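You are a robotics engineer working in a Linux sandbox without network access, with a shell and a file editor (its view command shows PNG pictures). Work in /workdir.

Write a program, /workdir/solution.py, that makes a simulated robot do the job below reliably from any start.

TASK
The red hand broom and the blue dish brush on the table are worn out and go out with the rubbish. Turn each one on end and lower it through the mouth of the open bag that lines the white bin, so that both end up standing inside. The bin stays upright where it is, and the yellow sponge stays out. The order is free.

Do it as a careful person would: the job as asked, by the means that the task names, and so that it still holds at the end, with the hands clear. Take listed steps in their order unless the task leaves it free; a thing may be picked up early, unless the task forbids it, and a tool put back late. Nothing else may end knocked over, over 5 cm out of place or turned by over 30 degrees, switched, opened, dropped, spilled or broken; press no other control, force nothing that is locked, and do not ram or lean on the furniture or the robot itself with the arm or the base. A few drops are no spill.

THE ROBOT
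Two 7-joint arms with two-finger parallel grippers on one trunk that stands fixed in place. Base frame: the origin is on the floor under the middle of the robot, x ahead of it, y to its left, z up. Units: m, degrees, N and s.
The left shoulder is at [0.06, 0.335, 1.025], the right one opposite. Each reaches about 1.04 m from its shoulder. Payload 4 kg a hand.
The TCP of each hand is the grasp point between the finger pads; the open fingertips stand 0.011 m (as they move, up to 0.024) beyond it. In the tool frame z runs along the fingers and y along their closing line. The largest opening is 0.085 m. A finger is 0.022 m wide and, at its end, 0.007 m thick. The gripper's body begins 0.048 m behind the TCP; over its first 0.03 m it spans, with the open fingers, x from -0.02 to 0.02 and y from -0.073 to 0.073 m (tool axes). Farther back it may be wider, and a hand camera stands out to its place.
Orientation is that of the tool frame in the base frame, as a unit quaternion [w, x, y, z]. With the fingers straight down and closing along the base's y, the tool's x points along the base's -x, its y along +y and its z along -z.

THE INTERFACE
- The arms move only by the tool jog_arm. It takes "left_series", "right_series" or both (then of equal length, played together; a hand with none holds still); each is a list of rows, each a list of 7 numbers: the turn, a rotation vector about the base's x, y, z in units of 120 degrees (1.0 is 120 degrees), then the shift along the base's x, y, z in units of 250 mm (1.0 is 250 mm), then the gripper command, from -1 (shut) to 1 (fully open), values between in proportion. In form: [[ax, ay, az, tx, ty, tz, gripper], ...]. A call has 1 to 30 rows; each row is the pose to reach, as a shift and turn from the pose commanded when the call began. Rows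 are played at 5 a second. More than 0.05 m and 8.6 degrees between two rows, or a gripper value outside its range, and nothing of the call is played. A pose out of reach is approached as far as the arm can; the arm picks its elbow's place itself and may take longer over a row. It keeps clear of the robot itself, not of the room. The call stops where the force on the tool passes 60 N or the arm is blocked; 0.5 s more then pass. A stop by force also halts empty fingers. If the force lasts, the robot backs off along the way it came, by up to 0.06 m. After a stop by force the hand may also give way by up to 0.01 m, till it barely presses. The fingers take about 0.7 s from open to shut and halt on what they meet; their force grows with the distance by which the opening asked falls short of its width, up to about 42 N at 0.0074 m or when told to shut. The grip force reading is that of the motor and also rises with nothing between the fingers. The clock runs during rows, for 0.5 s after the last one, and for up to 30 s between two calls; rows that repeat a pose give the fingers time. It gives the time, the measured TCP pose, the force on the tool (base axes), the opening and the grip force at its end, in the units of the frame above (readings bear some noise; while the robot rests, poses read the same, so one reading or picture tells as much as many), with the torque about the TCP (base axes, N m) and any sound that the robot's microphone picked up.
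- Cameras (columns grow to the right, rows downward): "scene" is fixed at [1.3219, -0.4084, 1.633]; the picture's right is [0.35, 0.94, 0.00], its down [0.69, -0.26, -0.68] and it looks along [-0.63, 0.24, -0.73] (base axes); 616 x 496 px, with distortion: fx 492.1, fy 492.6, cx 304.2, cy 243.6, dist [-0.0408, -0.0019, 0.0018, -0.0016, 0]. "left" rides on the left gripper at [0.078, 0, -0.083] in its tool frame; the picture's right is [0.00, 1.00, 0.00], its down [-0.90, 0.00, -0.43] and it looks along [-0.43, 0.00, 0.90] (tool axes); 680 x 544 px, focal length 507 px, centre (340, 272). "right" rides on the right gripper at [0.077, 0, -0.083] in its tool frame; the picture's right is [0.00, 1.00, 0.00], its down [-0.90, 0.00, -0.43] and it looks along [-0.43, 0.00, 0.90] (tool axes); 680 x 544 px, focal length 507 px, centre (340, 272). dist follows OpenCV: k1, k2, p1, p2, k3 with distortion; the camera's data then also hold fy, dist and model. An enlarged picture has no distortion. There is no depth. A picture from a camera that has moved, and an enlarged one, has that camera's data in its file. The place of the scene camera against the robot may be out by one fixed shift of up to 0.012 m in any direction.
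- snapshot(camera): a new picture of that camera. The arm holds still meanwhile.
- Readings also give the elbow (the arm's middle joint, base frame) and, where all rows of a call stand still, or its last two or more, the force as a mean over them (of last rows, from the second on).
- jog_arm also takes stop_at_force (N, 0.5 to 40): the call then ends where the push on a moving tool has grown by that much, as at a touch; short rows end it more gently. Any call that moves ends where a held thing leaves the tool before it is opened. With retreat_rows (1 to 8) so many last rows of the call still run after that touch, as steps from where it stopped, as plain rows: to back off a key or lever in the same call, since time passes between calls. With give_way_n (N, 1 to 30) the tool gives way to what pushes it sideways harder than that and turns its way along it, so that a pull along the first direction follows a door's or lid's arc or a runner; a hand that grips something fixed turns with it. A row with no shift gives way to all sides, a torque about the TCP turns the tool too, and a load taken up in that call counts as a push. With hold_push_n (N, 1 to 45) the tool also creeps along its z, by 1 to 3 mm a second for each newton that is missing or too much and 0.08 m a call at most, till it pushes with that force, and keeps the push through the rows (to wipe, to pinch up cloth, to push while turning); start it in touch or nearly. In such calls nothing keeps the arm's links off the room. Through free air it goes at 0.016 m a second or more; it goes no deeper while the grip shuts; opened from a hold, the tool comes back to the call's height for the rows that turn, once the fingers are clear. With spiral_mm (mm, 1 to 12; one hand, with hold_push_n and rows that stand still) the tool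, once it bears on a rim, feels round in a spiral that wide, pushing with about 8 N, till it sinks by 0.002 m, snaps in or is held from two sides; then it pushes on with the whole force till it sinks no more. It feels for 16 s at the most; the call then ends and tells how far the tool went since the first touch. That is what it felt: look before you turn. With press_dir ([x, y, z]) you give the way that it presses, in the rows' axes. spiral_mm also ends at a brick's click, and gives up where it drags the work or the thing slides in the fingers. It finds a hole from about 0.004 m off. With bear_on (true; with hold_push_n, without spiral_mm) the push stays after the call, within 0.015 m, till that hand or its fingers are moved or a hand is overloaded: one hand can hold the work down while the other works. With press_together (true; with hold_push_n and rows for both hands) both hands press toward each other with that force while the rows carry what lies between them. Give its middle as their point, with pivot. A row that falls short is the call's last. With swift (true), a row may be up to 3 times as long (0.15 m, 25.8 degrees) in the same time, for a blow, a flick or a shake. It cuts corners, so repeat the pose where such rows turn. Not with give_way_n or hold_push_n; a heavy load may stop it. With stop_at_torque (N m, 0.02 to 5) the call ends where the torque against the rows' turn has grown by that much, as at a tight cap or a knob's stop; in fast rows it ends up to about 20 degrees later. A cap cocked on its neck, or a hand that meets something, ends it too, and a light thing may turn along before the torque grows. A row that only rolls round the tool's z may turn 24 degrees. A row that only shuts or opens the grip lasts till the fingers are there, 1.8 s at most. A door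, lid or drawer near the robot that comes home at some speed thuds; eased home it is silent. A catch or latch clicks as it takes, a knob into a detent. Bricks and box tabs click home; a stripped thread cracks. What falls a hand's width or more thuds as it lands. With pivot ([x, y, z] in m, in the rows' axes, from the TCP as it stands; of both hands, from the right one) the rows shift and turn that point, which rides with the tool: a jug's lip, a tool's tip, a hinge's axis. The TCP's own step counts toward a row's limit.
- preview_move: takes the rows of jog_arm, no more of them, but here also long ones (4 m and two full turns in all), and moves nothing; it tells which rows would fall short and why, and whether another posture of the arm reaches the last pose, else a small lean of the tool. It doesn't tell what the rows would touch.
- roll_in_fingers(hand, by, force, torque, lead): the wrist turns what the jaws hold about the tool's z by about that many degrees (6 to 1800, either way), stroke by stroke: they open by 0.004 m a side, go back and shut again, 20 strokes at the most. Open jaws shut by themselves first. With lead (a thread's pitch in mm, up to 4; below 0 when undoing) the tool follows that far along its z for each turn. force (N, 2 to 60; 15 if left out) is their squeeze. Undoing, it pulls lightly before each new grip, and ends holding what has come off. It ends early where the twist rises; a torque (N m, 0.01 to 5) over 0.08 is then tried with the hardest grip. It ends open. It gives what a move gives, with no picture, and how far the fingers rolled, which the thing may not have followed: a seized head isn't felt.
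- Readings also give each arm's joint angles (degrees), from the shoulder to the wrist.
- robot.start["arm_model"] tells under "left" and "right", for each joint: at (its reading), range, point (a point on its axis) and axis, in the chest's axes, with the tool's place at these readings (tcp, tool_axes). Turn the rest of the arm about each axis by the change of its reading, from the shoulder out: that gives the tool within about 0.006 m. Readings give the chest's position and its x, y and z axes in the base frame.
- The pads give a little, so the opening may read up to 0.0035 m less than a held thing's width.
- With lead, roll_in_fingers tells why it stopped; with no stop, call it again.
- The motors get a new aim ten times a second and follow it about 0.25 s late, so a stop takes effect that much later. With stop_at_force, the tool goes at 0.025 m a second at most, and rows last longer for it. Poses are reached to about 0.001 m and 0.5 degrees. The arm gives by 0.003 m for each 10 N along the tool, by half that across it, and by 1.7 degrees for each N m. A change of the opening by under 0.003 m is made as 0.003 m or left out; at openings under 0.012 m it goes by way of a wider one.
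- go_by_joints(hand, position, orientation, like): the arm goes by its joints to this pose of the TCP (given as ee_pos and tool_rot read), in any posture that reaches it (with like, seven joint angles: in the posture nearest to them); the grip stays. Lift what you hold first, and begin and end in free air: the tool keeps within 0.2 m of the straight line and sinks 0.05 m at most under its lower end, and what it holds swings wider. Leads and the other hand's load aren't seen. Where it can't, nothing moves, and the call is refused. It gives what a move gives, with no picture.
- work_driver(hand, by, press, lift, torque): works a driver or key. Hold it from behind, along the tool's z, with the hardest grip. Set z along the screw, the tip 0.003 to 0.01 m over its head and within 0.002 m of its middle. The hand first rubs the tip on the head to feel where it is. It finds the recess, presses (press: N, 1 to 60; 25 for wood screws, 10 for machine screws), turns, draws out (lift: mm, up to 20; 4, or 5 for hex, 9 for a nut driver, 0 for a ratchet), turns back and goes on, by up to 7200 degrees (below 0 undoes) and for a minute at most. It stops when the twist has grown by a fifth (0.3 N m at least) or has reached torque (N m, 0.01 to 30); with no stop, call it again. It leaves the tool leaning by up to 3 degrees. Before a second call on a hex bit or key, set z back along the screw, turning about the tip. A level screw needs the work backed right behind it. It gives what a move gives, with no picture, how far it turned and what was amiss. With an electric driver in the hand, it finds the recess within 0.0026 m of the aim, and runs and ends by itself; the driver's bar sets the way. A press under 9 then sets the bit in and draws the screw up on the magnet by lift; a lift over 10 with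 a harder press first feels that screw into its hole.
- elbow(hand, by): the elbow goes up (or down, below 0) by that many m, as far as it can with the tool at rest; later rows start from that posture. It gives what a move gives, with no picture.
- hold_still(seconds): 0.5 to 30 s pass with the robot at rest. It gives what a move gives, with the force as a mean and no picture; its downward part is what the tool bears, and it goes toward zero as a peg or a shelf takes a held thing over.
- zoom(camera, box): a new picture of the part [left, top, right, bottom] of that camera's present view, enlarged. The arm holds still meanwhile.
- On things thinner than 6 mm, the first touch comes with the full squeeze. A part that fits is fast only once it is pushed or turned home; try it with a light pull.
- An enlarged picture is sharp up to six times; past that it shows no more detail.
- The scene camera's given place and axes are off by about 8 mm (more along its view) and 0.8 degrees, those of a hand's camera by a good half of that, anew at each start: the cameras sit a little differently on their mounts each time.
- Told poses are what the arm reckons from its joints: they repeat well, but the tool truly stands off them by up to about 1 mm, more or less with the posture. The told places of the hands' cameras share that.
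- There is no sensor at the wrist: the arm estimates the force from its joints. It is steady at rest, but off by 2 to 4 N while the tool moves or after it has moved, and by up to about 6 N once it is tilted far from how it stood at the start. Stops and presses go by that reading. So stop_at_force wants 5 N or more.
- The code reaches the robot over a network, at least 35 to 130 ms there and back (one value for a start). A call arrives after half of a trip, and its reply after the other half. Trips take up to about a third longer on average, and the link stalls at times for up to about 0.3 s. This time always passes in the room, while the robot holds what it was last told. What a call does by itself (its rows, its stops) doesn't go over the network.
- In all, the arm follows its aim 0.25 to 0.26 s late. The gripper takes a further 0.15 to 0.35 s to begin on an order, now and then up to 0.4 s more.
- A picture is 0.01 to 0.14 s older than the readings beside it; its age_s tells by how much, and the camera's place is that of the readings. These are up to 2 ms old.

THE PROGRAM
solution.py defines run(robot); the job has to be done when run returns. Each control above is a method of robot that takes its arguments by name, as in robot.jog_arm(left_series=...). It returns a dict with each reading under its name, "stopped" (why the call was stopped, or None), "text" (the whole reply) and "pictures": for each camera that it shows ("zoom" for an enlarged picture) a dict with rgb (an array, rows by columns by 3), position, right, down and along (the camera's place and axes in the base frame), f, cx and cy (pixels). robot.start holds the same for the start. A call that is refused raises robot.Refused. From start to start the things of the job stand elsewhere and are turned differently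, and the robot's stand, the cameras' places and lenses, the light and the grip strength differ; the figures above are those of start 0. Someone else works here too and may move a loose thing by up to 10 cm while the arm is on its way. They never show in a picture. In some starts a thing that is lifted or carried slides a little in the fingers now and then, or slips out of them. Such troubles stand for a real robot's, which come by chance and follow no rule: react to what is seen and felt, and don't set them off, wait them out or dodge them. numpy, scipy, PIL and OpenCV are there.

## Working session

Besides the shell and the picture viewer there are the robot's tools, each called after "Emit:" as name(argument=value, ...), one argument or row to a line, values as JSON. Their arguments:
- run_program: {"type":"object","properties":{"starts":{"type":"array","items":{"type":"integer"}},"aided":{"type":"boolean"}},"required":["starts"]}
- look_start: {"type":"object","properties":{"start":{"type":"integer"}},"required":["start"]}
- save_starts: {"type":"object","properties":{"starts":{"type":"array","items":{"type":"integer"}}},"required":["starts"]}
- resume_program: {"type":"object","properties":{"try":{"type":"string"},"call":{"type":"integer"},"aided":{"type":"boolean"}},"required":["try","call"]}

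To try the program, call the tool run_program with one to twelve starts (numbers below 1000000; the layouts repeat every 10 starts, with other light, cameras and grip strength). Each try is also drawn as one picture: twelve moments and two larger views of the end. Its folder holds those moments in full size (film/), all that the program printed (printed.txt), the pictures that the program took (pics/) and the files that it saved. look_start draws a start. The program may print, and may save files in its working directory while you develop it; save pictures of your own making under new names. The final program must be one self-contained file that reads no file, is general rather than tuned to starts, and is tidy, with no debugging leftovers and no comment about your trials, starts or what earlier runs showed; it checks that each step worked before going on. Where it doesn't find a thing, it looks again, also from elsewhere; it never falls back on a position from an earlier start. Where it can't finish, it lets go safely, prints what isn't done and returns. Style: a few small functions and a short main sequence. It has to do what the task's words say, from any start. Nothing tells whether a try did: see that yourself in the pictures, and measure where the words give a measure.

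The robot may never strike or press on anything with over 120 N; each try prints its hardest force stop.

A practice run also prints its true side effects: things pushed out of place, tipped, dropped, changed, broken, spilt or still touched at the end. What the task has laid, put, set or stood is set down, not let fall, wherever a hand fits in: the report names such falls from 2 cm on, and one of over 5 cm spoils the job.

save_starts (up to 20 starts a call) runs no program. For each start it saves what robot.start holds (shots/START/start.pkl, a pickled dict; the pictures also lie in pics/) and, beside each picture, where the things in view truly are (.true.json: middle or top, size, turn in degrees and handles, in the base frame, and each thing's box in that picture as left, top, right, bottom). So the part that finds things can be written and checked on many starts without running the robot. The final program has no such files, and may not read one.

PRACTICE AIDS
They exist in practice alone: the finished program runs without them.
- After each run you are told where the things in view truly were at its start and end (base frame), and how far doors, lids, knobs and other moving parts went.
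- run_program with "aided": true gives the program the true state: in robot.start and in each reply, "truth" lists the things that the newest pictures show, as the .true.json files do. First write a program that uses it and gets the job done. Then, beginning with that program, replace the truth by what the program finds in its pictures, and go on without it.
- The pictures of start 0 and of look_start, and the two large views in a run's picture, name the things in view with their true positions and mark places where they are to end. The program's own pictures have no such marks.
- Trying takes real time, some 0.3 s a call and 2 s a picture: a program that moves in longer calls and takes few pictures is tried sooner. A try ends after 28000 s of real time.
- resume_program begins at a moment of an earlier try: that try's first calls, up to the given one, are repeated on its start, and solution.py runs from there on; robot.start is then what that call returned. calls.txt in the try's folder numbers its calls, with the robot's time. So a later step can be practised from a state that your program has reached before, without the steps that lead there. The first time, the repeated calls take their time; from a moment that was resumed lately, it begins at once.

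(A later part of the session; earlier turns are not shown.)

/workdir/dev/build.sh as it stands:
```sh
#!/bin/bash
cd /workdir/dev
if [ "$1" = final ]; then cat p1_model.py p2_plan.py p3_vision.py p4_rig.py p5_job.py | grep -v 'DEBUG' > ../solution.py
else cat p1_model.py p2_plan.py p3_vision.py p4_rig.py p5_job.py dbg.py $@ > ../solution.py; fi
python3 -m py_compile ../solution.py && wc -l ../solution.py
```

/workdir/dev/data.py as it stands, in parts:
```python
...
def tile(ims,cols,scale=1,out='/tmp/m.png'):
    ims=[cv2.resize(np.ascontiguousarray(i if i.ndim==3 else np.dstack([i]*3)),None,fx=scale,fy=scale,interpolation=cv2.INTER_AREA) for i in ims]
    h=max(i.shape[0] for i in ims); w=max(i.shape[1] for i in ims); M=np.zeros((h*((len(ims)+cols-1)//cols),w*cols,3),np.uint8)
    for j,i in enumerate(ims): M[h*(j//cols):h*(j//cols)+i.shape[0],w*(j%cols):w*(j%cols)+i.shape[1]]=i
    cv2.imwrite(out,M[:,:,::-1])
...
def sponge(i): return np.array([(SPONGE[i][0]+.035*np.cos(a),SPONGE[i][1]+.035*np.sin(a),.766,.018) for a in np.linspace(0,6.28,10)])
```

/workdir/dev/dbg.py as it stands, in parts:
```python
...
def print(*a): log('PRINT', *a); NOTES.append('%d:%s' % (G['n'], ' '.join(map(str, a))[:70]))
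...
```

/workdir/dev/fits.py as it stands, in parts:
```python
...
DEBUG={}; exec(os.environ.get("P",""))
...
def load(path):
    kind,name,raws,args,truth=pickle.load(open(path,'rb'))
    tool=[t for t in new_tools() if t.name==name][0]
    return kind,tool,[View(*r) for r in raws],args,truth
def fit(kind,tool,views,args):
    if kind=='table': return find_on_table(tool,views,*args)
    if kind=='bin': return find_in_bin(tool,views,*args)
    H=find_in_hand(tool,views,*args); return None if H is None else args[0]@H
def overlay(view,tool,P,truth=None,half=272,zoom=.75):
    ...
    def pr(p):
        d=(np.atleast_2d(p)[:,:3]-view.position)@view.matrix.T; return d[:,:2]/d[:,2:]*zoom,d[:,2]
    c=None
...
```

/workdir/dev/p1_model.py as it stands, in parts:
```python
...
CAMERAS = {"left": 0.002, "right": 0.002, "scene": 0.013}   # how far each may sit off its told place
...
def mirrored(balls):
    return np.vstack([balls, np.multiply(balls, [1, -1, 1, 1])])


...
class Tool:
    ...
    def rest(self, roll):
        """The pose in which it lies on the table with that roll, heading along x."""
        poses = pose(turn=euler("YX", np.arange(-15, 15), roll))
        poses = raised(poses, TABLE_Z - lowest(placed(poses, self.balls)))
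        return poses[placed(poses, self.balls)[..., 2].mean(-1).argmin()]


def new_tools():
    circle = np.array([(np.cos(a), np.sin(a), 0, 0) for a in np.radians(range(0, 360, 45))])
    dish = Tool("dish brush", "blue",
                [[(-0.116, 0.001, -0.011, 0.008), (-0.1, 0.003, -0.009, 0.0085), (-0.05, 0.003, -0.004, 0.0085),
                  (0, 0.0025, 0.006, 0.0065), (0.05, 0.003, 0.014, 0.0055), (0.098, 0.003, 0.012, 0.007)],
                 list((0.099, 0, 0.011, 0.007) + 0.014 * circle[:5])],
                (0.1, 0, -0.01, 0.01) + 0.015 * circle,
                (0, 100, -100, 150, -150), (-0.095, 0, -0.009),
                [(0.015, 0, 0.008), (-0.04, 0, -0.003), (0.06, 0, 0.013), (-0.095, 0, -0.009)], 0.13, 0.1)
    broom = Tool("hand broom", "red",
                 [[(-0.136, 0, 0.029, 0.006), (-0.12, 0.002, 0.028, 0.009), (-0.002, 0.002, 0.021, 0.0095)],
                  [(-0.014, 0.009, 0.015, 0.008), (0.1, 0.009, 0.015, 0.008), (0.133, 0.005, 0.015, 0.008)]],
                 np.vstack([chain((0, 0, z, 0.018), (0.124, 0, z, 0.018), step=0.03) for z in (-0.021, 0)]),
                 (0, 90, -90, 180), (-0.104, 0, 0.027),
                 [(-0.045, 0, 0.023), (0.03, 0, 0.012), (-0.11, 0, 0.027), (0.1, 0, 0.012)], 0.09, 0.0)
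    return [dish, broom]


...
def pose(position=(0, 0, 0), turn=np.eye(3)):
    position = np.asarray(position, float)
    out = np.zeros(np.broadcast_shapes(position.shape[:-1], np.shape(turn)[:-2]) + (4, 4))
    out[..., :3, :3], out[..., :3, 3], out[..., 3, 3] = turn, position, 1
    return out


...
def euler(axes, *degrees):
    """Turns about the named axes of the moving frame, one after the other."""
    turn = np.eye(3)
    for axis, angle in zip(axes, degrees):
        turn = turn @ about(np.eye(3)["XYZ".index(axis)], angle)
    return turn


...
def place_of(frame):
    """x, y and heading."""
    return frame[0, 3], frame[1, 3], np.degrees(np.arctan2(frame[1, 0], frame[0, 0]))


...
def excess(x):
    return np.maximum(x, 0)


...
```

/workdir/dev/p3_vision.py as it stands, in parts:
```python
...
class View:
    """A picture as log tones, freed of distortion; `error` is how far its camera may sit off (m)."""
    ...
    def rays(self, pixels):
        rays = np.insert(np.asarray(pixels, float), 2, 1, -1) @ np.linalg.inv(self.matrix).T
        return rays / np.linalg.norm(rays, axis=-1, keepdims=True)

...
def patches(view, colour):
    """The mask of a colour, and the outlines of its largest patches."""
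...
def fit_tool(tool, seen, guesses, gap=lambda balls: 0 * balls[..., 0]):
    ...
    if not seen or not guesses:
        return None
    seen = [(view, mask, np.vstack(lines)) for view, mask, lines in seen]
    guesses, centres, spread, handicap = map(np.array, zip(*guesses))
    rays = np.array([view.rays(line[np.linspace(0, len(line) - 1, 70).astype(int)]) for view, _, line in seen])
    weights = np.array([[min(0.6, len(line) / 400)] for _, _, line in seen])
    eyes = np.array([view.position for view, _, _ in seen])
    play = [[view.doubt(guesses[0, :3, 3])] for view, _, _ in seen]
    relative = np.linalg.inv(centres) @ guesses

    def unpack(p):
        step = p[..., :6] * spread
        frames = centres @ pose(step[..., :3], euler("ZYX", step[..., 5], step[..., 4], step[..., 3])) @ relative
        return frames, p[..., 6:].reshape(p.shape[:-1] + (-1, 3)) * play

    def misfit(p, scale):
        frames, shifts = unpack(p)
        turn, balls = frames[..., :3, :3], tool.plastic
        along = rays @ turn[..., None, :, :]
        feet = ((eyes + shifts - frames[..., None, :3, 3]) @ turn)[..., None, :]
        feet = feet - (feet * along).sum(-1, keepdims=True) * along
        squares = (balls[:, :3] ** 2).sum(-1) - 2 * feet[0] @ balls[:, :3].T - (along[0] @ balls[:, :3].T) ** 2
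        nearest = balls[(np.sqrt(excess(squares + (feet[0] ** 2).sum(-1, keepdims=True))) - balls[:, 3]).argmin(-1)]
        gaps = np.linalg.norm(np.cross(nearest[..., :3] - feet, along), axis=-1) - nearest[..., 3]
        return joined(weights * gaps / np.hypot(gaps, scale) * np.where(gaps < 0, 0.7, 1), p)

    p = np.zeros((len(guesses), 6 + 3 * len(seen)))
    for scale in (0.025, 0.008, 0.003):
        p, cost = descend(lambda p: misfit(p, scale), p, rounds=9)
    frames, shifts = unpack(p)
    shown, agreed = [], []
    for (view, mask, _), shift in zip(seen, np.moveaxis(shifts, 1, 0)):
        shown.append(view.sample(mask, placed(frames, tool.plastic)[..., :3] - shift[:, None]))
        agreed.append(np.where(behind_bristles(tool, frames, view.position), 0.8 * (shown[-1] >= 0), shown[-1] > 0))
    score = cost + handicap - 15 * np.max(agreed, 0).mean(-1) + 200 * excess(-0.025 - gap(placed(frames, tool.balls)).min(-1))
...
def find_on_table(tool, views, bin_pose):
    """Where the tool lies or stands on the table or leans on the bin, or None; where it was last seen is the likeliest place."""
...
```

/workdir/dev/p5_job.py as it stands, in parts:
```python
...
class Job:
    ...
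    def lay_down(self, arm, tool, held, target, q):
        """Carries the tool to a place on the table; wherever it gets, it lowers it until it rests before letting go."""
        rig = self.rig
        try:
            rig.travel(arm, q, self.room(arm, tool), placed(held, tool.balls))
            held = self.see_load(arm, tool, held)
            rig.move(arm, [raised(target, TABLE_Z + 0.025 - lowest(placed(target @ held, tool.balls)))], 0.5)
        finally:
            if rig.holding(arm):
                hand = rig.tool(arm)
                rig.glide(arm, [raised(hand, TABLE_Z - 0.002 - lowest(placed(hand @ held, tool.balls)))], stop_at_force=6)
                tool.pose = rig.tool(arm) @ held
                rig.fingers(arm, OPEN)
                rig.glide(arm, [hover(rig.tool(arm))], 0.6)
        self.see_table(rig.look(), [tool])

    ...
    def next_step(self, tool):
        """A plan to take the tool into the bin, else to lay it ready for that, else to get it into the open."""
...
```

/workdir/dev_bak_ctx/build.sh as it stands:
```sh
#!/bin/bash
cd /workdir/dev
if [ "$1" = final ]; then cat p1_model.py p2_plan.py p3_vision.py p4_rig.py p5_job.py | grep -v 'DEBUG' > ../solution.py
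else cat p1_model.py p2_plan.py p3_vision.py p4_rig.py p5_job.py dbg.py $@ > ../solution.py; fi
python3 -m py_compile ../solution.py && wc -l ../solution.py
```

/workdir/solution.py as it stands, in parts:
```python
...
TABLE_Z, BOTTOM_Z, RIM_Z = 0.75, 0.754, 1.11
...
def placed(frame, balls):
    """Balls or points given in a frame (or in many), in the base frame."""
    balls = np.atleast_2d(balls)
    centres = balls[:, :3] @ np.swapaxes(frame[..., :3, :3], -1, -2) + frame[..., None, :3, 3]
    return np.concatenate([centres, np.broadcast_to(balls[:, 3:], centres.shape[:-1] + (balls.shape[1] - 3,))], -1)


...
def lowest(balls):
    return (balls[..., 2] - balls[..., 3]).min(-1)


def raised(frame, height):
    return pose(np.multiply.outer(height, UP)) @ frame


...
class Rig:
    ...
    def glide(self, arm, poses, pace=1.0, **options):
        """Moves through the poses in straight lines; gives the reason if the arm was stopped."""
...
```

```bash
cd /workdir/dev; export OMP_NUM_THREADS=1 OPENBLAS_NUM_THREADS=1; cp p3_vision.py /tmp/p3_before.py
python3 - <<'E'
s=open('p3_vision.py').read()
s=s.replace("""        return frames, p[..., 6:].reshape(p.shape[:-1] + (-1, 3)) * play
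""","""        per_view = p[..., 6:].reshape(p.shape[:-1] + (-1, 4))
        return frames, per_view[..., :3] * play, per_view[..., 3:] * blur
""").replace("""        frames, shifts = unpack(p)
        turn,""","""        frames, shifts, bleed = unpack(p)
        turn,""").replace("""        gaps = np.linalg.norm(np.cross(nearest[..., :3] - feet, along), axis=-1) - nearest[..., 3]
""","""        gaps = np.linalg.norm(np.cross(nearest[..., :3] - feet, along), axis=-1) - nearest[..., 3] - bleed
""").replace("6 + 3 * len(seen)","6 + 4 * len(seen)").replace("    frames, shifts = unpack(p)\n","    frames, shifts, _ = unpack(p)\n")
s=s.replace("""    relative = np.linalg.inv(centres)""","""    blur = BL
    relative = np.linalg.inv(centres)""")
open('p3_vision.py','w').write(s)
E
for b in 0.001 0.002; do echo $b; P="BL=$b" python3 t_ax.py table,hand; done
```

```text
0.001
handd* 138 bad 3 mean [-7.2 -0.3  1.1  4.6] sd [ 5.   2.   3.8 16.4] p95 [14.9  2.8  7.6 38.3] max [31. 11. 19. 77.]
handh* 137 bad 4 mean [-3.6  0.2 -0.4 -2.9] sd [ 5.4  2.8  2.9 22.8] p95 [14.5  5.2  4.1 80. ] max [23. 18. 21. 90.]
tabled  15 bad 0 mean [-4.5 -0.1 -0.7 -3.2] sd [3.7 2.2 2.1 8.9] p95 [11.7  3.7  4.3 18.5] max [13.  4.  5. 19.]
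tabled* 83 bad 0 mean [-5.5  0.8  0.5 -2.3] sd [ 4.3  1.4  1.4 19.1] p95 [ 9.7  3.   3.5 10.7] max [ 25.   5.   5. 168.]
tableh  17 bad 0 mean [ 0.7 -2.  -0.3  0.2] sd [4.5 3.9 1.2 0.3] p95 [6.8 7.5 1.7 0.8] max [7. 8. 5. 1.]
tableh* 62 bad 2 mean [-2.8  0.3 -0.3 -4. ] sd [ 3.6  2.   0.6 18.9] p95 [10.8  3.4  1.5  1. ] max [11.  8.  3. 88.]
0.002
handd* 138 bad 3 mean [-7.3 -0.2  1.4  4.7] sd [ 5.1  1.7  3.7 16.7] p95 [15.7  3.4  7.5 40. ] max [32.  9. 20. 77.]
handh* 137 bad 4 mean [-3.8  0.2 -0.3 -3.3] sd [ 5.4  2.9  3.  22.2] p95 [15.   5.5  5.1 80.2] max [24. 18. 21. 91.]
tabled  15 bad 0 mean [-4.4 -0.2 -0.9 -3.2] sd [3.8 1.9 2.3 8.9] p95 [12.   3.3  4.9 18.5] max [14.  4.  5. 19.]
tabled* 83 bad 0 mean [-5.6  0.9  0.6 -3.5] sd [ 4.1  1.4  1.3 23.8] p95 [ 9.5  3.4  3.  10.6] max [ 23.   5.   5. 168.]
tableh  17 bad 0 mean [ 0.6 -2.2 -0.3  0.2] sd [4.4 3.7 1.1 0.3] p95 [6.8 7.9 1.6 0.9] max [7. 8. 4. 1.]
tableh* 62 bad 2 mean [-3.   0.1 -0.2 -2.6] sd [ 3.6  1.8  0.5 15.5] p95 [8.3 2.8 1.1 1.2] max [12.  7.  3. 88.]
```

```bash
cd /workdir/dev; export OMP_NUM_THREADS=1 OPENBLAS_NUM_THREADS=1; cp /tmp/p3_before.py p3_vision.py
python3 - <<'E'
from fits import *
for f in ('08_table','12_table','07_table'):
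  kind,tool,views,args,t=load('/workdir/runs/039_start12/fit_%s.pkl'%f)
  for vs in (views,views[:2],views[1:2]):
    P=fit(kind,tool,vs,args); o=np.argsort(DEBUG['score'])[:5]
    print(f,len(vs),(1000*(P[:3,3]-t['centre'])@P[:3,:3]).round(),[(round(DEBUG['score'][k],1),round(DEBUG['cost'][k],1),int(1000*(DEBUG['frames'][k][:3,3]-t['centre'])@P[:3,0])) for k in o])
E
```

```text
08_table 3 [-23.  -1.   0.] [(np.float64(1.6), np.float64(16.3), -23), (np.float64(2.3), np.float64(17.3), -7), (np.float64(10.3), np.float64(23.4), -10), (np.float64(10.4), np.float64(23.7), -10), (np.float64(10.6), np.float64(24.1), -36)]
08_table 2 [-19.  -1.   0.] [(np.float64(-13.6), np.float64(1.4), -18), (np.float64(-12.5), np.float64(2.5), -7), (np.float64(-6.8), np.float64(6.4), -10), (np.float64(-6.7), np.float64(6.6), -11), (np.float64(-5.6), np.float64(7.9), -37)]
08_table 1 [-19.  -1.   0.] [(np.float64(-13.6), np.float64(1.4), -18), (np.float64(-12.5), np.float64(2.5), -7), (np.float64(-6.8), np.float64(6.4), -10), (np.float64(-6.7), np.float64(6.6), -11), (np.float64(-5.6), np.float64(7.9), -37)]
12_table 3 [-24.  -1.   0.] [(np.float64(1.1), np.float64(15.7), -24), (np.float64(1.8), np.float64(16.8), -7), (np.float64(9.0), np.float64(22.1), -10), (np.float64(9.6), np.float64(23.3), -12), (np.float64(10.5), np.float64(24.0), -38)]
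12_table 2 [-22.  -1.   0.] [(np.float64(-12.9), np.float64(1.8), -21), (np.float64(-11.9), np.float64(3.1), -8), (np.float64(-7.1), np.float64(6.1), -12), (np.float64(-6.9), np.float64(6.8), -12), (np.float64(-5.5), np.float64(8.0), -38)]
12_table 1 [-22.  -1.   0.] [(np.float64(-12.9), np.float64(1.8), -21), (np.float64(-11.9), np.float64(3.1), -8), (np.float64(-7.1), np.float64(6.1), -12), (np.float64(-6.9), np.float64(6.8), -12), (np.float64(-5.5), np.float64(8.0), -38)]
07_table 3 [-5. -0.  0.] [(np.float64(4.1), np.float64(18.6), -4), (np.float64(6.3), np.float64(20.2), -9), (np.float64(8.4), np.float64(22.4), -9), (np.float64(8.6), np.float64(22.0), 13), (np.float64(10.0), np.float64(23.5), 7)]
07_table 2 [-4. -0.  0.] [(np.float64(-12.1), np.float64(2.2), -4), (np.float64(-12.1), np.float64(2.2), -4), (np.float64(-8.3), np.float64(5.2), 13), (np.float64(-7.8), np.float64(5.8), 7), (np.float64(-7.7), np.float64(5.8), 2)]
07_table 1 [-4. -1.  0.] [(np.float64(-12.5), np.float64(1.5), -4), (np.float64(-9.9), np.float64(3.9), 7), (np.float64(-8.1), np.float64(5.1), 7), (np.float64(-7.7), np.float64(5.9), 13), (np.float64(-7.6), np.float64(5.7), 7)]
```

```bash
cd /workdir/dev; export OMP_NUM_THREADS=1 OPENBLAS_NUM_THREADS=1; cat > s_shape.py <<'E'
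from fits import *
from scipy.optimize import least_squares
from scipy.sparse import lil_matrix
D=[]
for p in sorted(sum([glob.glob('/workdir/runs/%s/fit_*_table.pkl'%a) for a in('037*','039*','029*','028*')],[])):
    kind,name,raws,args,t=pickle.load(open(p,'rb'))
    if not t or len(raws)>3 or name[0]!='d' or t['tilt']!=0 or abs(t['centre'][2]-.77)>.002: continue
    P=pose(t['centre'],euler('Z',t['yaw']))
    for r in raws[:2]:
        if np.linalg.norm(np.array(r[0]['position'])-t['centre'])>.3: continue
        v=View(*r); L=patches(v,'blue')[1]
        if not L: continue
        line=L[0]; rays=v.rays(line[np.linspace(0,len(line)-1,120).astype(int)])@P[:3,:3]; eye=(v.position-P[:3,3])@P[:3,:3]
        D.append((p[14:-10],eye,rays)); 
print(len(D))
pickle.dump(D,open('/tmp/shape.pkl','wb'))
E
python3 s_shape.py; cat > s_shape2.py <<'E'
from fits import *
from scipy.optimize import least_squares
D=pickle.load(open('/tmp/shape.pkl','rb')); eyes=np.array([d[1] for d in D]); rays=np.array([d[2] for d in D]); n=len(D)
circle = np.array([(np.cos(a), np.sin(a), 0, 0) for a in np.radians(range(0, 360, 45))])
K0=np.array([(-0.116, 0.001, -0.011, 0.008), (-0.1, 0.003, -0.009, 0.0085), (-0.075,.003,-.0065,.0085),(-0.05, 0.003, -0.004, 0.0085),(0, 0.0025, 0.006, 0.0065), (0.05, 0.003, 0.014, 0.0055), (0.098, 0.003, 0.012, 0.007),(0.099, 0.014, 0.011, 0.007)])*1000
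def balls(K):
    K=K/1000; h=np.vstack([np.linspace(a,b,8) for a,b in zip(K[:6],K[1:7])]); c=K[7]*[1,0,1,1]+K[7,1]*np.array([(np.cos(a),np.sin(a),0,0) for a in np.radians(range(0,181,20))]); return mirrored(np.vstack([h,c]))
def gaps(K,V):
    B=balls(K); R=euler('Z',V[:,3]); e=np.einsum('nij,nj->ni',R,eyes)+V[:,:3]/1000; r=rays@np.swapaxes(R,1,2)
    d=B[None,:,:3]-e[:,None]; sq=(d**2).sum(-1)[:,None]-(r@np.swapaxes(d,1,2))**2
    return 1000*(np.sqrt(excess(sq))-B[:,3]).min(-1)
S=np.array([[4,2,3,2]]*8,float); S[1:7,0]=.5
def res(x,free):
    K=K0+free*x[:32].reshape(8,4); V=x[32:].reshape(n,4); g=gaps(K,V)
    return np.r_[(g/np.hypot(g,1.5)).ravel(),(x[:32].reshape(8,4)/S).ravel(),(V/[1.5,1.5,1.5,.5]).ravel()]
sp=np.zeros((n*120+32+4*n,32+4*n)); sp[:n*120,:32]=1; sp[n*120:]=np.eye(32+4*n)
for i in range(n): sp[i*120:(i+1)*120,32+4*i:36+4*i]=1
for free in (0,1):
    r=least_squares(res,np.zeros(32+4*n),jac_sparsity=sp,args=(free,),max_nfev=40,diff_step=None); V=r.x[32:].reshape(n,4); print(free,r.cost,V.mean(0),V.std(0))
print((K0+r.x[:32].reshape(8,4)).round(1)); print(np.round(eyes[::4],2))
E
time python3 s_shape2.py
```

```text
55
0 669.3619535829961 [1.989 0.918 2.066 0.289] [1.026 0.889 1.121 0.29 ]
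1 320.4360261450975 [-0.111  0.917  0.064  0.291] [0.715 0.883 0.916 0.332]
[[-117.9    0.   -10.6   10.7]
 [ -99.9    2.9  -10.     8.3]
 [ -74.9    3.4   -8.6    8.3]
 [ -49.6    1.9   -6.3   10.1]
 [   0.1   -0.1    4.9    8.5]
 [  50.     0.9   13.3    6.9]
 [  98.     3.8   10.3    8.6]
 [  95.4   12.5    8.3    8. ]]
[[-0.25  0.    0.12]
 [-0.06  0.    0.22]
 [-0.27 -0.    0.12]
 [-0.07  0.01  0.23]
 [-0.07 -0.03  0.22]
 [-0.07 -0.    0.22]
 [-0.26  0.    0.13]
 [-0.25  0.    0.12]
 [-0.08  0.    0.22]
 [-0.02 -0.    0.23]
 [-0.06 -0.    0.22]
 [-0.26  0.    0.11]
 [-0.05 -0.1   0.21]
 [-0.06 -0.03  0.21]]
real	0m18.456s
user	0m14.925s
sys	0m3.440s
```

```bash
cd /workdir/dev; export OMP_NUM_THREADS=1 OPENBLAS_NUM_THREADS=1; cp p1_model.py /tmp/p1_before.py
python3 - <<'E'
s=open('p1_model.py').read()
a=s.index("                [[(-0.116, 0.001"); b=s.index("                (0.1, 0, -0.01, 0.01) + 0.015")
s=s[:a]+"""                [[(-0.118, 0, -0.0102, 0.0102), (-0.1, 0.003, -0.01, 0.0085), (-0.05, 0.0025, -0.006, 0.0093),
                  (0, 0.0005, 0.005, 0.008), (0.05, 0.001, 0.0133, 0.007), (0.098, 0.004, 0.0103, 0.0085)],
                 list((0.0955, 0, 0.0085, 0.008) + 0.0125 * circle[:5])],
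"""+s[b:]
s=s.replace("(0.1, 0, -0.01, 0.01) + 0.015 * circle","(0.097, 0, -0.01, 0.01) + 0.015 * circle")
open('p1_model.py','w').write(s)
E
python3 t_ax.py table,hand | grep "d[ *] "; python3 - <<'E'
from fits import *
t=new_tools()[0]
for r in t.rolls: P=t.rest(r); print(r,P[:3,3],np.degrees(np.arcsin(P[2,0])))
print(t.balls[:,0].max(),t.balls[:,0].min(),len(t.plastic))
E
python3 -c "
import json;print([t for t in json.load(open('/workdir/shots/0/pics/'+[f for f in __import__('os').listdir('/workdir/shots/0/pics') if 'scene.true' in f][0])) if 'brush' in str(t)])" | cut -c1-700
```

```text
handd* 138 bad 3 mean [-6.  -0.3  1.8  4.6] sd [ 4.9  2.3  3.2 17.1] p95 [13.8  5.2  6.8 41. ] max [31. 14. 19. 76.]
tabled  15 bad 0 mean [-0.3 -0.4  0.2 -3.2] sd [3.4 2.4 1.3 8.8] p95 [ 6.8  4.2  1.8 18.4] max [ 7.  4.  2. 18.]
tabled* 83 bad 0 mean [-1.   0.8  1.2 -3.6] sd [ 3.6  1.3  1.  23.8] p95 [6.9 3.2 1.6 9.9] max [ 17.   4.   5. 168.]
0 [0.   0.   0.77] 0.0
100 [0.    0.    0.767] 4.0
-100 [0.    0.    0.767] 4.0
150 [0.    0.    0.764] 6.000000000000001
-150 [0.    0.    0.764] 6.000000000000001
0.112 -0.118 88
[]
```

```bash
cd /workdir/dev; python3 - <<'E'
s=open('p5_job.py').read()
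s=s.replace("""                tool.pose = rig.tool(arm) @ held
""","""                tool.pose = raised(hand @ held, TABLE_Z - lowest(placed(hand @ held, tool.balls)))
""").replace("""                hand = rig.tool(arm)
                rig.glide(arm, [raised(hand, TABLE_Z - 0.002 - lowest(placed(hand @ held, tool.balls)))], stop_at_force=6)
                tool.pose = raised(hand @ held, TABLE_Z - lowest(placed(hand @ held, tool.balls)))
""","""                hand = raised(rig.tool(arm), TABLE_Z - lowest(placed(rig.tool(arm) @ held, tool.balls)))
                rig.glide(arm, [raised(hand, -0.002)], stop_at_force=6)
                tool.pose = hand @ held
""")
open('p5_job.py','w').write(s)
E
grep -n -A10 "def lay_down" p5_job.py | tail -3; ./build.sh final; grep -n DEBUG ../solution.py; python3 -m pyflakes ../solution.py 2>&1 | head
```

```text
121-            if rig.holding(arm):
122-                hand = raised(rig.tool(arm), TABLE_Z - lowest(placed(rig.tool(arm) @ held, tool.balls)))
123-                rig.glide(arm, [raised(hand, -0.002)], stop_at_force=6)
1082 ../solution.py
python3.13: No module named pyflakes
```

Emit:
run_program(
  starts=[50,51,52,53,54,55,56,57,58,59],
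)

```text
start 50: the program ran to its end; ended at 192 s after 93 calls; force stops 0; side effects: none; picture: runs/040_start50/film.png
truly, at the start (base frame, m): hand brush middle [0.679, 0.07, 0.789], turned 58.0 degrees; dish brush middle [0.7, -0.542, 0.77], turned -34.0 degrees; rubbish bin middle [0.75, -0.261, 0.93], turned 88.0 degrees
truly, at the end (base frame, m): hand brush middle [0.772, -0.309, 0.894], turned 117.0 degrees; dish brush middle [0.791, -0.194, 0.875], turned -135.0 degrees

start 51: the program ran to its end; ended at 1407 s after 779 calls; force stops 0; side effects: none; picture: runs/040_start51/film.png
truly, at the start (base frame, m): hand brush middle [0.715, 0.399, 0.789], turned 18.0 degrees; dish brush middle [0.772, -0.419, 0.77], turned -2.0 degrees; rubbish bin middle [0.825, 0.0, 0.93], turned 90.0 degrees
truly, at the end (base frame, m): hand brush middle [0.814, 0.423, 0.768], turned 101.0 degrees; dish brush middle [0.864, 0.092, 0.864], turned -162.0 degrees
the right arm stopped: stopped in row 10 (right hand): the held thing left the tool; the commanded pose is now the measured one
the right arm stopped: stopped in row 2 (right hand): the force on the tool changed by as much as was asked; the commanded pose now lies on the row's line, as far along as the tool got
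the right arm stopped: stopped in row 6 (right hand): the held thing left the tool; the commanded pose is now the measured one
the right arm stopped: stopped in row 14 (right hand): the held thing left the tool; the commanded pose is now the measured one
the dish brush is not in the hand
the left arm stopped: stopped in row 11 (left hand): the held thing left the tool; the commanded pose is now the measured one
the left arm stopped: stopped in row 8 (left hand): the held thing left the tool; the commanded pose is now the measured one
the hand broom is not in the hand
the hand broom is not in the hand
the hand broom is not in the hand
the left arm stopped: stopped in row 11 (left hand): the held thing left the tool; the commanded pose is now the measured one
the hand broom is not in the hand
the hand broom is not in the hand
the hand broom is not in the hand
the hand broom is not in the hand
the hand broom is not in the hand
the hand broom is not in the hand
the hand broom is not in the hand
the hand broom is not in the hand
the hand broom is not in the hand
the hand broom is not in the hand
the hand broom is not in the hand
the hand broom is not in the hand
the hand broom is not in the hand
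the hand broom is not in the hand
Not done: the hand broom is not in the bin.

start 52: the program ran to its end; ended at 258 s after 150 calls; force stops 0; side effects: none; picture: runs/040_start52/film.png
truly, at the start (base frame, m): hand brush middle [0.67, 0.431, 0.789], turned -107.0 degrees; dish brush middle [0.75, -0.147, 0.77], turned 178.0 degrees; rubbish bin middle [0.812, 0.079, 0.93], turned -5.0 degrees
truly, at the end (base frame, m): hand brush middle [0.877, 0.024, 0.894], turned 148.0 degrees; rubbish bin top [0.812, 0.079, 0.754], turned -5.0 degrees; dish brush middle [0.808, 0.138, 0.87], turned -102.0 degrees

start 53: the program ran to its end; ended at 186 s after 98 calls; force stops 0; side effects: none; picture: runs/040_start53/film.png
truly, at the start (base frame, m): hand brush middle [0.74, 0.444, 0.789], turned -30.0 degrees; dish brush middle [0.731, -0.364, 0.77], turned -5.0 degrees; rubbish bin middle [0.715, 0.143, 0.93], turned -180.0 degrees
truly, at the end (base frame, m): hand brush middle [0.784, 0.173, 0.894], turned -155.0 degrees; rubbish bin top [0.715, 0.143, 0.754], turned -180.0 degrees; dish brush middle [0.776, 0.101, 0.86], turned 158.0 degrees

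start 54: the program ran to its end; ended at 216 s after 120 calls; force stops 0; side effects: none; picture: runs/040_start54/film.png
truly, at the start (base frame, m): hand brush middle [0.686, 0.455, 0.789], turned 116.0 degrees; dish brush middle [0.702, -0.308, 0.77], turned -14.0 degrees; rubbish bin middle [0.655, -0.001, 0.93], turned 115.0 degrees
truly, at the end (base frame, m): hand brush middle [0.703, -0.05, 0.894], turned 146.0 degrees; rubbish bin top [0.655, -0.001, 0.754], turned 115.0 degrees; dish brush middle [0.655, 0.074, 0.873], turned -111.0 degrees

start 55: the program ran to its end; ended at 1446 s after 704 calls; force stops 0; side effects: none; picture: runs/040_start55/film.png
truly, at the start (base frame, m): hand brush middle [0.757, 0.546, 0.789], turned -88.0 degrees; dish brush middle [0.67, -0.459, 0.77], turned 100.0 degrees; rubbish bin middle [0.732, -0.069, 0.93], turned 173.0 degrees
truly, at the end (base frame, m): hand brush middle [0.774, -0.103, 0.894], turned -35.0 degrees; rubbish bin top [0.732, -0.069, 0.754], turned 173.0 degrees; dish brush middle [0.975, -0.186, 0.762], turned 173.0 degrees
the right arm stopped: stopped in row 6 (right hand): the held thing left the tool; the commanded pose is now the measured one
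the right arm stopped: stopped in row 20 (right hand): the held thing left the tool; the commanded pose is now the measured one
the dish brush is not in the hand
the dish brush is not in the hand
the right arm stopped: stopped in row 12 (right hand): the held thing left the tool; the commanded pose is now the measured one
no hand can take the dish brush where it lies
the left arm stopped: stopped in row 17 (left hand): the held thing left the tool; the commanded pose is now the measured one
the hand broom is not in the hand
the left arm stopped: stopped in row 9 (left hand): the held thing left the tool; the commanded pose is now the measured one
the hand broom is out of sight
the left arm stopped: stopped in row 6 (left hand): the held thing left the tool; the commanded pose is now the measured one
the left arm stopped: stopped in row 4 (left hand): the held thing left the tool; the commanded pose is now the measured one
the left arm stopped: stopped in row 5 (left hand): the held thing left the tool; the commanded pose is now the measured one
the left arm stopped: stopped in row 19 (left hand): the held thing left the tool; the commanded pose is now the measured one
no hand can take the dish brush where it lies
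Not done: the dish brush is not in the bin.

start 56: the program ran to its end; ended at 414 s after 236 calls; force stops 0; side effects: none; picture: runs/040_start56/film.png
truly, at the start (base frame, m): hand brush middle [0.669, 0.596, 0.789], turned -116.0 degrees; dish brush middle [0.735, -0.418, 0.77], turned -38.0 degrees; rubbish bin middle [0.775, 0.0, 0.93], turned 90.0 degrees
truly, at the end (base frame, m): hand brush middle [0.807, 0.016, 0.896], turned 145.0 degrees; rubbish bin top [0.775, 0.0, 0.754], turned 90.0 degrees; dish brush middle [0.83, -0.07, 0.865], turned 134.0 degrees
the dish brush is not in the hand
the left arm stopped: stopped in row 11 (left hand): the held thing left the tool; the commanded pose is now the measured one
the hand broom is not in the hand

start 57: the program ran to its end; ended at 1065 s after 601 calls; force stops 0; side effects: none; picture: runs/040_start57/film.png
truly, at the start (base frame, m): hand brush middle [0.886, 0.31, 0.789], turned -93.0 degrees; dish brush middle [0.801, -0.3, 0.77], turned -87.0 degrees; rubbish bin middle [0.825, 0.0, 0.93], turned 90.0 degrees
truly, at the end (base frame, m): hand brush middle [0.841, -0.02, 0.894], turned -62.0 degrees; rubbish bin top [0.825, 0.0, 0.754], turned 90.0 degrees; dish brush middle [0.868, 0.082, 0.865], turned -153.0 degrees
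the dish brush is not in the hand
the right arm stopped: stopped in row 8 (right hand): the held thing left the tool; the commanded pose is now the measured one
the right arm stopped: stopped in row 11 (right hand): the held thing left the tool; the commanded pose is now the measured one
the right arm stopped: stopped in row 12 (right hand): the held thing left the tool; the commanded pose is now the measured one
the left arm stopped: stopped in row 10 (left hand): the held thing left the tool; the commanded pose is now the measured one
the hand broom is not in the hand
the hand broom is not in the hand
the left arm stopped: stopped in row 4 (left hand): the held thing left the tool; the commanded pose is now the measured one
the left arm stopped: stopped in row 2 (left hand): the force on the tool changed by as much as was asked; the commanded pose now lies on the row's line, as far along as the tool got
the left arm stopped: stopped in row 7 (left hand): the held thing left the tool; the commanded pose is now the measured one
the hand broom is not in the hand
the left arm stopped: stopped in row 6 (left hand): the held thing left the tool; the commanded pose is now the measured one

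start 58: the program ran to its end; ended at 233 s after 128 calls; force stops 0; side effects: none; picture: runs/040_start58/film.png
truly, at the start (base frame, m): hand brush middle [0.726, 0.385, 0.789], turned -30.0 degrees; dish brush middle [0.752, -0.209, 0.77], turned -164.0 degrees; rubbish bin middle [0.793, 0.034, 0.93], turned 3.0 degrees
truly, at the end (base frame, m): hand brush middle [0.736, 0.028, 0.898], turned -22.0 degrees; rubbish bin top [0.793, 0.034, 0.754], turned 3.0 degrees; dish brush middle [0.841, 0.082, 0.855], turned -140.0 degrees

start 59: the program ran to its end; ended at 251 s after 135 calls; force stops 0; side effects: none; picture: runs/040_start59/film.png
truly, at the start (base frame, m): hand brush middle [0.77, 0.185, 0.789], turned 116.0 degrees; dish brush middle [0.634, -0.408, 0.77], turned 31.0 degrees; rubbish bin middle [0.663, -0.079, 0.93], turned 176.0 degrees
truly, at the end (base frame, m): hand brush middle [0.642, -0.111, 0.894], turned 127.0 degrees; rubbish bin top [0.663, -0.079, 0.754], turned 176.0 degrees; dish brush middle [0.734, -0.053, 0.873], turned -137.0 degrees
```

```bash
cd /workdir/runs/040_start51; ls; ls pics | tail -30 | tr '\n' ' '; tail -45 calls.txt | tr '\n' ';'
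```

```text
calls.txt
film
film.png
pics
printed.txt
solution.py
763_left.json 763_left.png 764_right.json 764_right.png 765_scene.json 765_scene.png 774_left.json 774_left.png 775_right.json 775_right.png 776_scene.json 776_scene.png 780_left.json 780_left.png 781_right.json 781_right.png 782_scene.json 782_scene.png 791_left.json 791_left.png 792_right.json 792_right.png 793_scene.json 793_scene.png 797_left.json 797_left.png 798_right.json 798_right.png 799_scene.json 799_scene.png 735 1322.9 s jog_arm;736 1323.0 s snapshot;737 1323.1 s snapshot;738 1323.2 s snapshot;739 1325.2 s jog_arm;740 1327.4 s jog_arm;741 1330.2 s jog_arm;742 1332.2 s jog_arm;743 1334.1 s jog_arm;744 1335.9 s jog_arm;745 1339.8 s jog_arm;746 1343.1 s jog_arm;747 1343.2 s snapshot;748 1343.4 s snapshot;749 1343.5 s snapshot;750 1350.4 s jog_arm;751 1354.2 s jog_arm;752 1357.2 s jog_arm;753 1357.3 s snapshot;754 1357.4 s snapshot;755 1357.5 s snapshot;756 1359.6 s jog_arm;757 1361.8 s jog_arm;758 1363.8 s jog_arm;759 1365.8 s jog_arm;760 1367.5 s jog_arm;761 1369.3 s jog_arm;762 1373.3 s jog_arm;763 1375.9 s jog_arm;764 1376.0 s snapshot;765 1376.1 s snapshot;766 1376.2 s snapshot;767 1382.5 s jog_arm;768 1386.9 s jog_arm;769 1389.9 s jog_arm;770 1390.0 s snapshot;771 1390.1 s snapshot;772 1390.2 s snapshot;773 1392.3 s jog_arm;774 1394.5 s jog_arm;775 1396.5 s jog_arm;776 1398.5 s jog_arm;777 1400.2 s jog_arm;778 1404.1 s jog_arm;779 1406.8 s jog_arm;
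```

View /workdir/runs/040_start51/film.png

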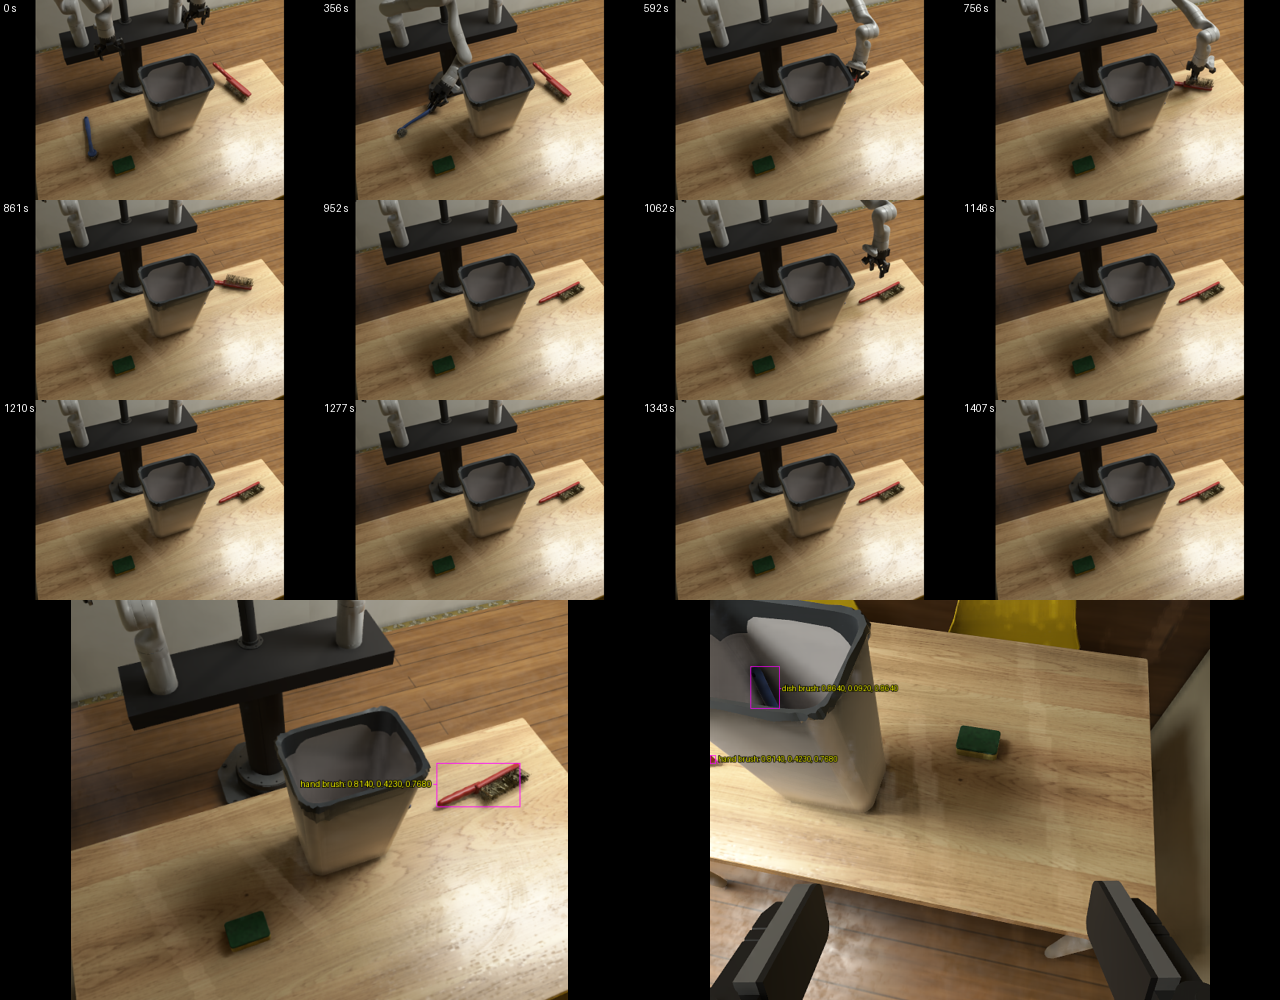

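```bash
cd /workdir/dev; export OMP_NUM_THREADS=1 OPENBLAS_NUM_THREADS=1; cat > t_51.py <<'E'
from t_rec import *
import json
def pic(p):
    d=json.load(open(p+'.json')); d['rgb']=cv2.imread(p+'.png')[:,:,::-1]; return d
r='/workdir/runs/040_start51/pics/'
print(json.load(open(r+'797_left.json')).keys())
B=pose([.825,0,0],euler('Z',90)); tool=new_tools()[1]; ims=[]
for n in (791,797):
    V=[View(pic(r+'%d_%s'%(n+k,c)),e) for k,(c,e) in enumerate(CAMERAS.items())]
    tool.pose=P=find_on_table(tool,V,B); print(P[:3,3],place_of(P)[2],P[2,:3],DEBUG['cover'])
    ims.append(pic(r+'%d_left'%n)['rgb'])
    job.i=1; job.bin_pose=B; job.sponge=sponge(1); job.tools=[tool]; plan=job.next_step(tool); print(plan[0].hand,np.linalg.inv(P)@plan[1],plan[1][:3,3])
tile(ims,2)
E
python3 t_51.py
```

```text
dict_keys(['position', 'right', 'down', 'along', 'f', 'cx', 'cy', 'age_s'])
[0.807 0.433 0.768] 100.3458397951247 [ 0.001 -1.    -0.009] 1.0
left [[-1.    -0.     0.    -0.045]
 [ 0.     0.199  0.98  -0.014]
 [-0.     0.98  -0.199  0.023]
 [ 0.     0.     0.     1.   ]] [0.792 0.385 0.782]
[0.818 0.431 0.768] 100.38221205945602 [ 0.002 -1.    -0.002] 1.0
left [[-1.     0.     0.    -0.045]
 [ 0.     0.206  0.979 -0.014]
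 [ 0.     0.979 -0.206  0.024]
 [ 0.     0.     0.     1.   ]] [0.803 0.383 0.782]
```

View /tmp/m.png

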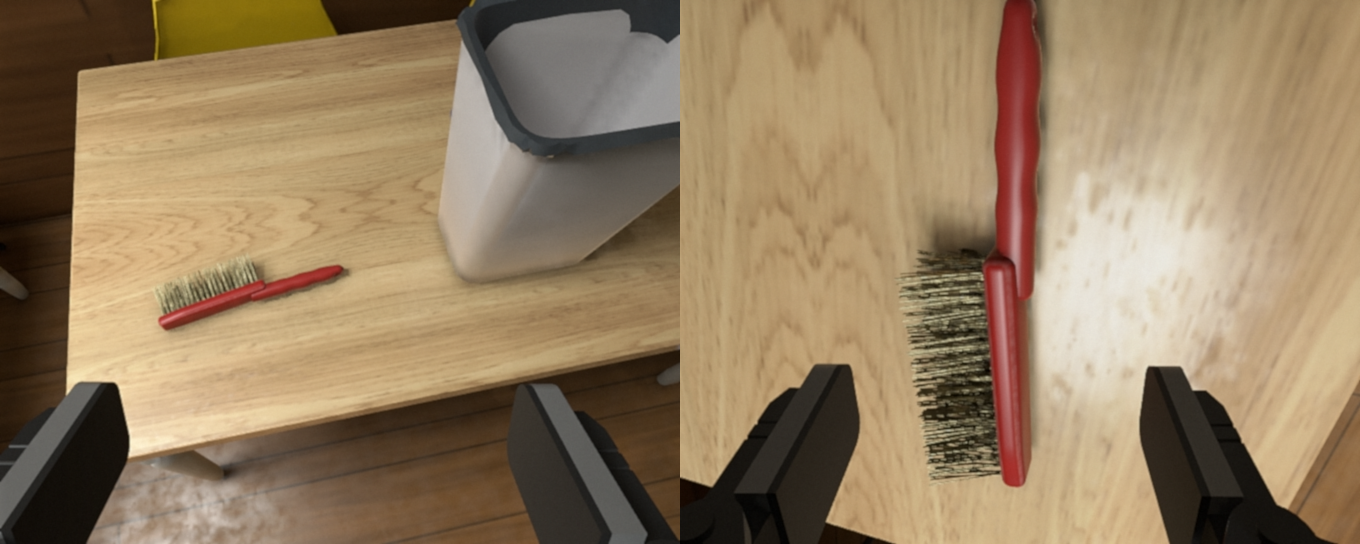

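```bash
cd /workdir/runs/040_start51; python3 - <<'E'
import cv2,glob,numpy as np
fs=sorted(glob.glob('pics/*_scene.png'),key=lambda f:int(f.split('/')[1].split('_')[0]))
for f in fs[-44:]:
    im=cv2.imread(f).astype(int); b,g,r=np.moveaxis(im,-1,0); m=(r>1.8*g)&(r>90)&(r>1.8*b); m[:,:400]=0; y,x=np.nonzero(m)
    print(f[5:-10],len(x) and (round(x.mean(),1),round(y.mean(),1)),end=' | ')
E
echo; awk '$2>900 && $2<1080' calls.txt | awk '{printf "%s %s %s; ",$1,$2,substr($4,1,1)}'
```

```text
462 (np.float64(464.6), np.float64(207.2)) | 468 (np.float64(465.7), np.float64(207.7)) | 476 (np.float64(463.3), np.float64(205.9)) | 483 (np.float64(461.8), np.float64(205.6)) | 491 (np.float64(461.8), np.float64(205.6)) | 502 (np.float64(463.5), np.float64(206.0)) | 508 (np.float64(462.0), np.float64(205.6)) | 513 (np.float64(462.9), np.float64(205.8)) | 519 (np.float64(467.6), np.float64(205.6)) | 526 (np.float64(464.4), np.float64(204.6)) | 532 (np.float64(464.1), np.float64(204.3)) | 537 (np.float64(463.3), np.float64(204.2)) | 543 (np.float64(459.9), np.float64(202.7)) | 547 (np.float64(471.8), np.float64(189.6)) | 554 (np.float64(503.5), np.float64(229.7)) | 560 (np.float64(504.6), np.float64(229.1)) | 571 (np.float64(503.6), np.float64(229.6)) | 578 (np.float64(503.5), np.float64(229.7)) | 586 (np.float64(504.3), np.float64(229.2)) | 597 (np.float64(503.8), np.float64(229.6)) | 603 (np.float64(504.5), np.float64(229.2)) | 614 (np.float64(503.5), np.float64(229.7)) | 621 (np.float64(503.5), np.float64(229.7)) | 629 (np.float64(504.6), np.float64(229.1)) | 640 (np.float64(503.5), np.float64(229.7)) | 646 (np.float64(504.5), np.float64(229.2)) | 657 (np.float64(503.6), np.float64(229.6)) | 663 (np.float64(504.6), np.float64(229.1)) | 674 (np.float64(503.5), np.float64(229.7))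 | 680 (np.float64(504.6), np.float64(229.1)) | 691 (np.float64(503.7), np.float64(229.6)) | 697 (np.float64(504.4), np.float64(229.2)) | 708 (np.float64(503.7), np.float64(229.6)) | 714 (np.float64(504.7), np.float64(229.0)) | 725 (np.float64(503.6), np.float64(229.6)) | 731 (np.float64(504.7), np.float64(229.1)) | 742 (np.float64(503.7), np.float64(229.6)) | 748 (np.float64(504.3), np.float64(229.3)) | 759 (np.float64(503.6), np.float64(229.6)) | 765 (np.float64(504.5), np.float64(229.1)) | 776 (np.float64(503.6), np.float64(229.6)) | 782 (np.float64(504.5), np.float64(229.1)) | 793 (np.float64(503.7), np.float64(229.6)) | 799 (np.float64(504.3), np.float64(229.2)) | 
522 901.1 j; 523 903.7 j; 524 905.5 j; 525 905.6 s; 526 905.7 s; 527 905.8 s; 528 911.8 j; 529 915.9 j; 530 918.9 j; 531 919.0 s; 532 919.1 s; 533 919.2 s; 534 921.1 j; 535 923.3 j; 536 925.5 j; 537 927.5 j; 538 929.3 j; 539 930.9 j; 540 934.8 j; 541 938.2 j; 542 938.3 s; 543 938.4 s; 544 938.5 s; 545 944.8 j; 546 946.6 j; 547 949.6 j; 548 951.4 j; 549 951.5 s; 550 951.6 s; 551 951.7 s; 552 962.3 j; 553 964.1 j; 554 965.7 j; 555 969.9 j; 556 973.3 j; 557 973.4 s; 558 973.5 s; 559 973.6 s; 560 975.5 j; 561 977.7 j; 562 979.7 j; 563 981.7 j; 564 983.4 j; 565 985.5 j; 566 989.5 j; 567 992.8 j; 568 992.9 s; 569 993.0 s; 570 993.1 s; 571 999.9 j; 572 1004.0 j; 573 1007.0 j; 574 1007.3 s; 575 1007.4 s; 576 1007.5 s; 577 1009.6 j; 578 1011.8 j; 579 1013.8 j; 580 1015.8 j; 581 1017.5 j; 582 1019.3 j; 583 1023.2 j; 584 1026.5 j; 585 1026.6 s; 586 1026.7 s; 587 1026.8 s; 588 1032.2 j; 589 1034.7 j; 590 1037.8 j; 591 1039.6 j; 592 1039.7 s; 593 1039.8 s; 594 1039.9 s; 595 1050.7 j; 596 1052.4 j; 597 1054.2 j; 598 1059.0 j; 599 1062.1 j; 600 1062.2 s; 601 1062.3 s; 602 1062.4 s; 603 1064.5 j; 604 1066.7 j; 605 1068.7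 j; 606 1070.7 j; 607 1072.6 j; 608 1074.2 j; 609 1078.0 j; 
```

```bash
cd /workdir; cp solution.py dev/final_040.py; cat > solution.py <<'E'
def run(robot):
    s = robot.start
    print({k: v for k, v in s.items() if k.startswith('left') or k == 'truth'})
    robot.snapshot(camera='left')
    for i in range(2):
        r = robot.jog_arm(left_series=[[0, 0, 0, 0, 0, 0, -1]] * 3)
        print(r['text'][:900])
        robot.snapshot(camera='left'); robot.zoom(camera='scene', box=[400, 150, 600, 310])
E
```

```text
(no output)
```

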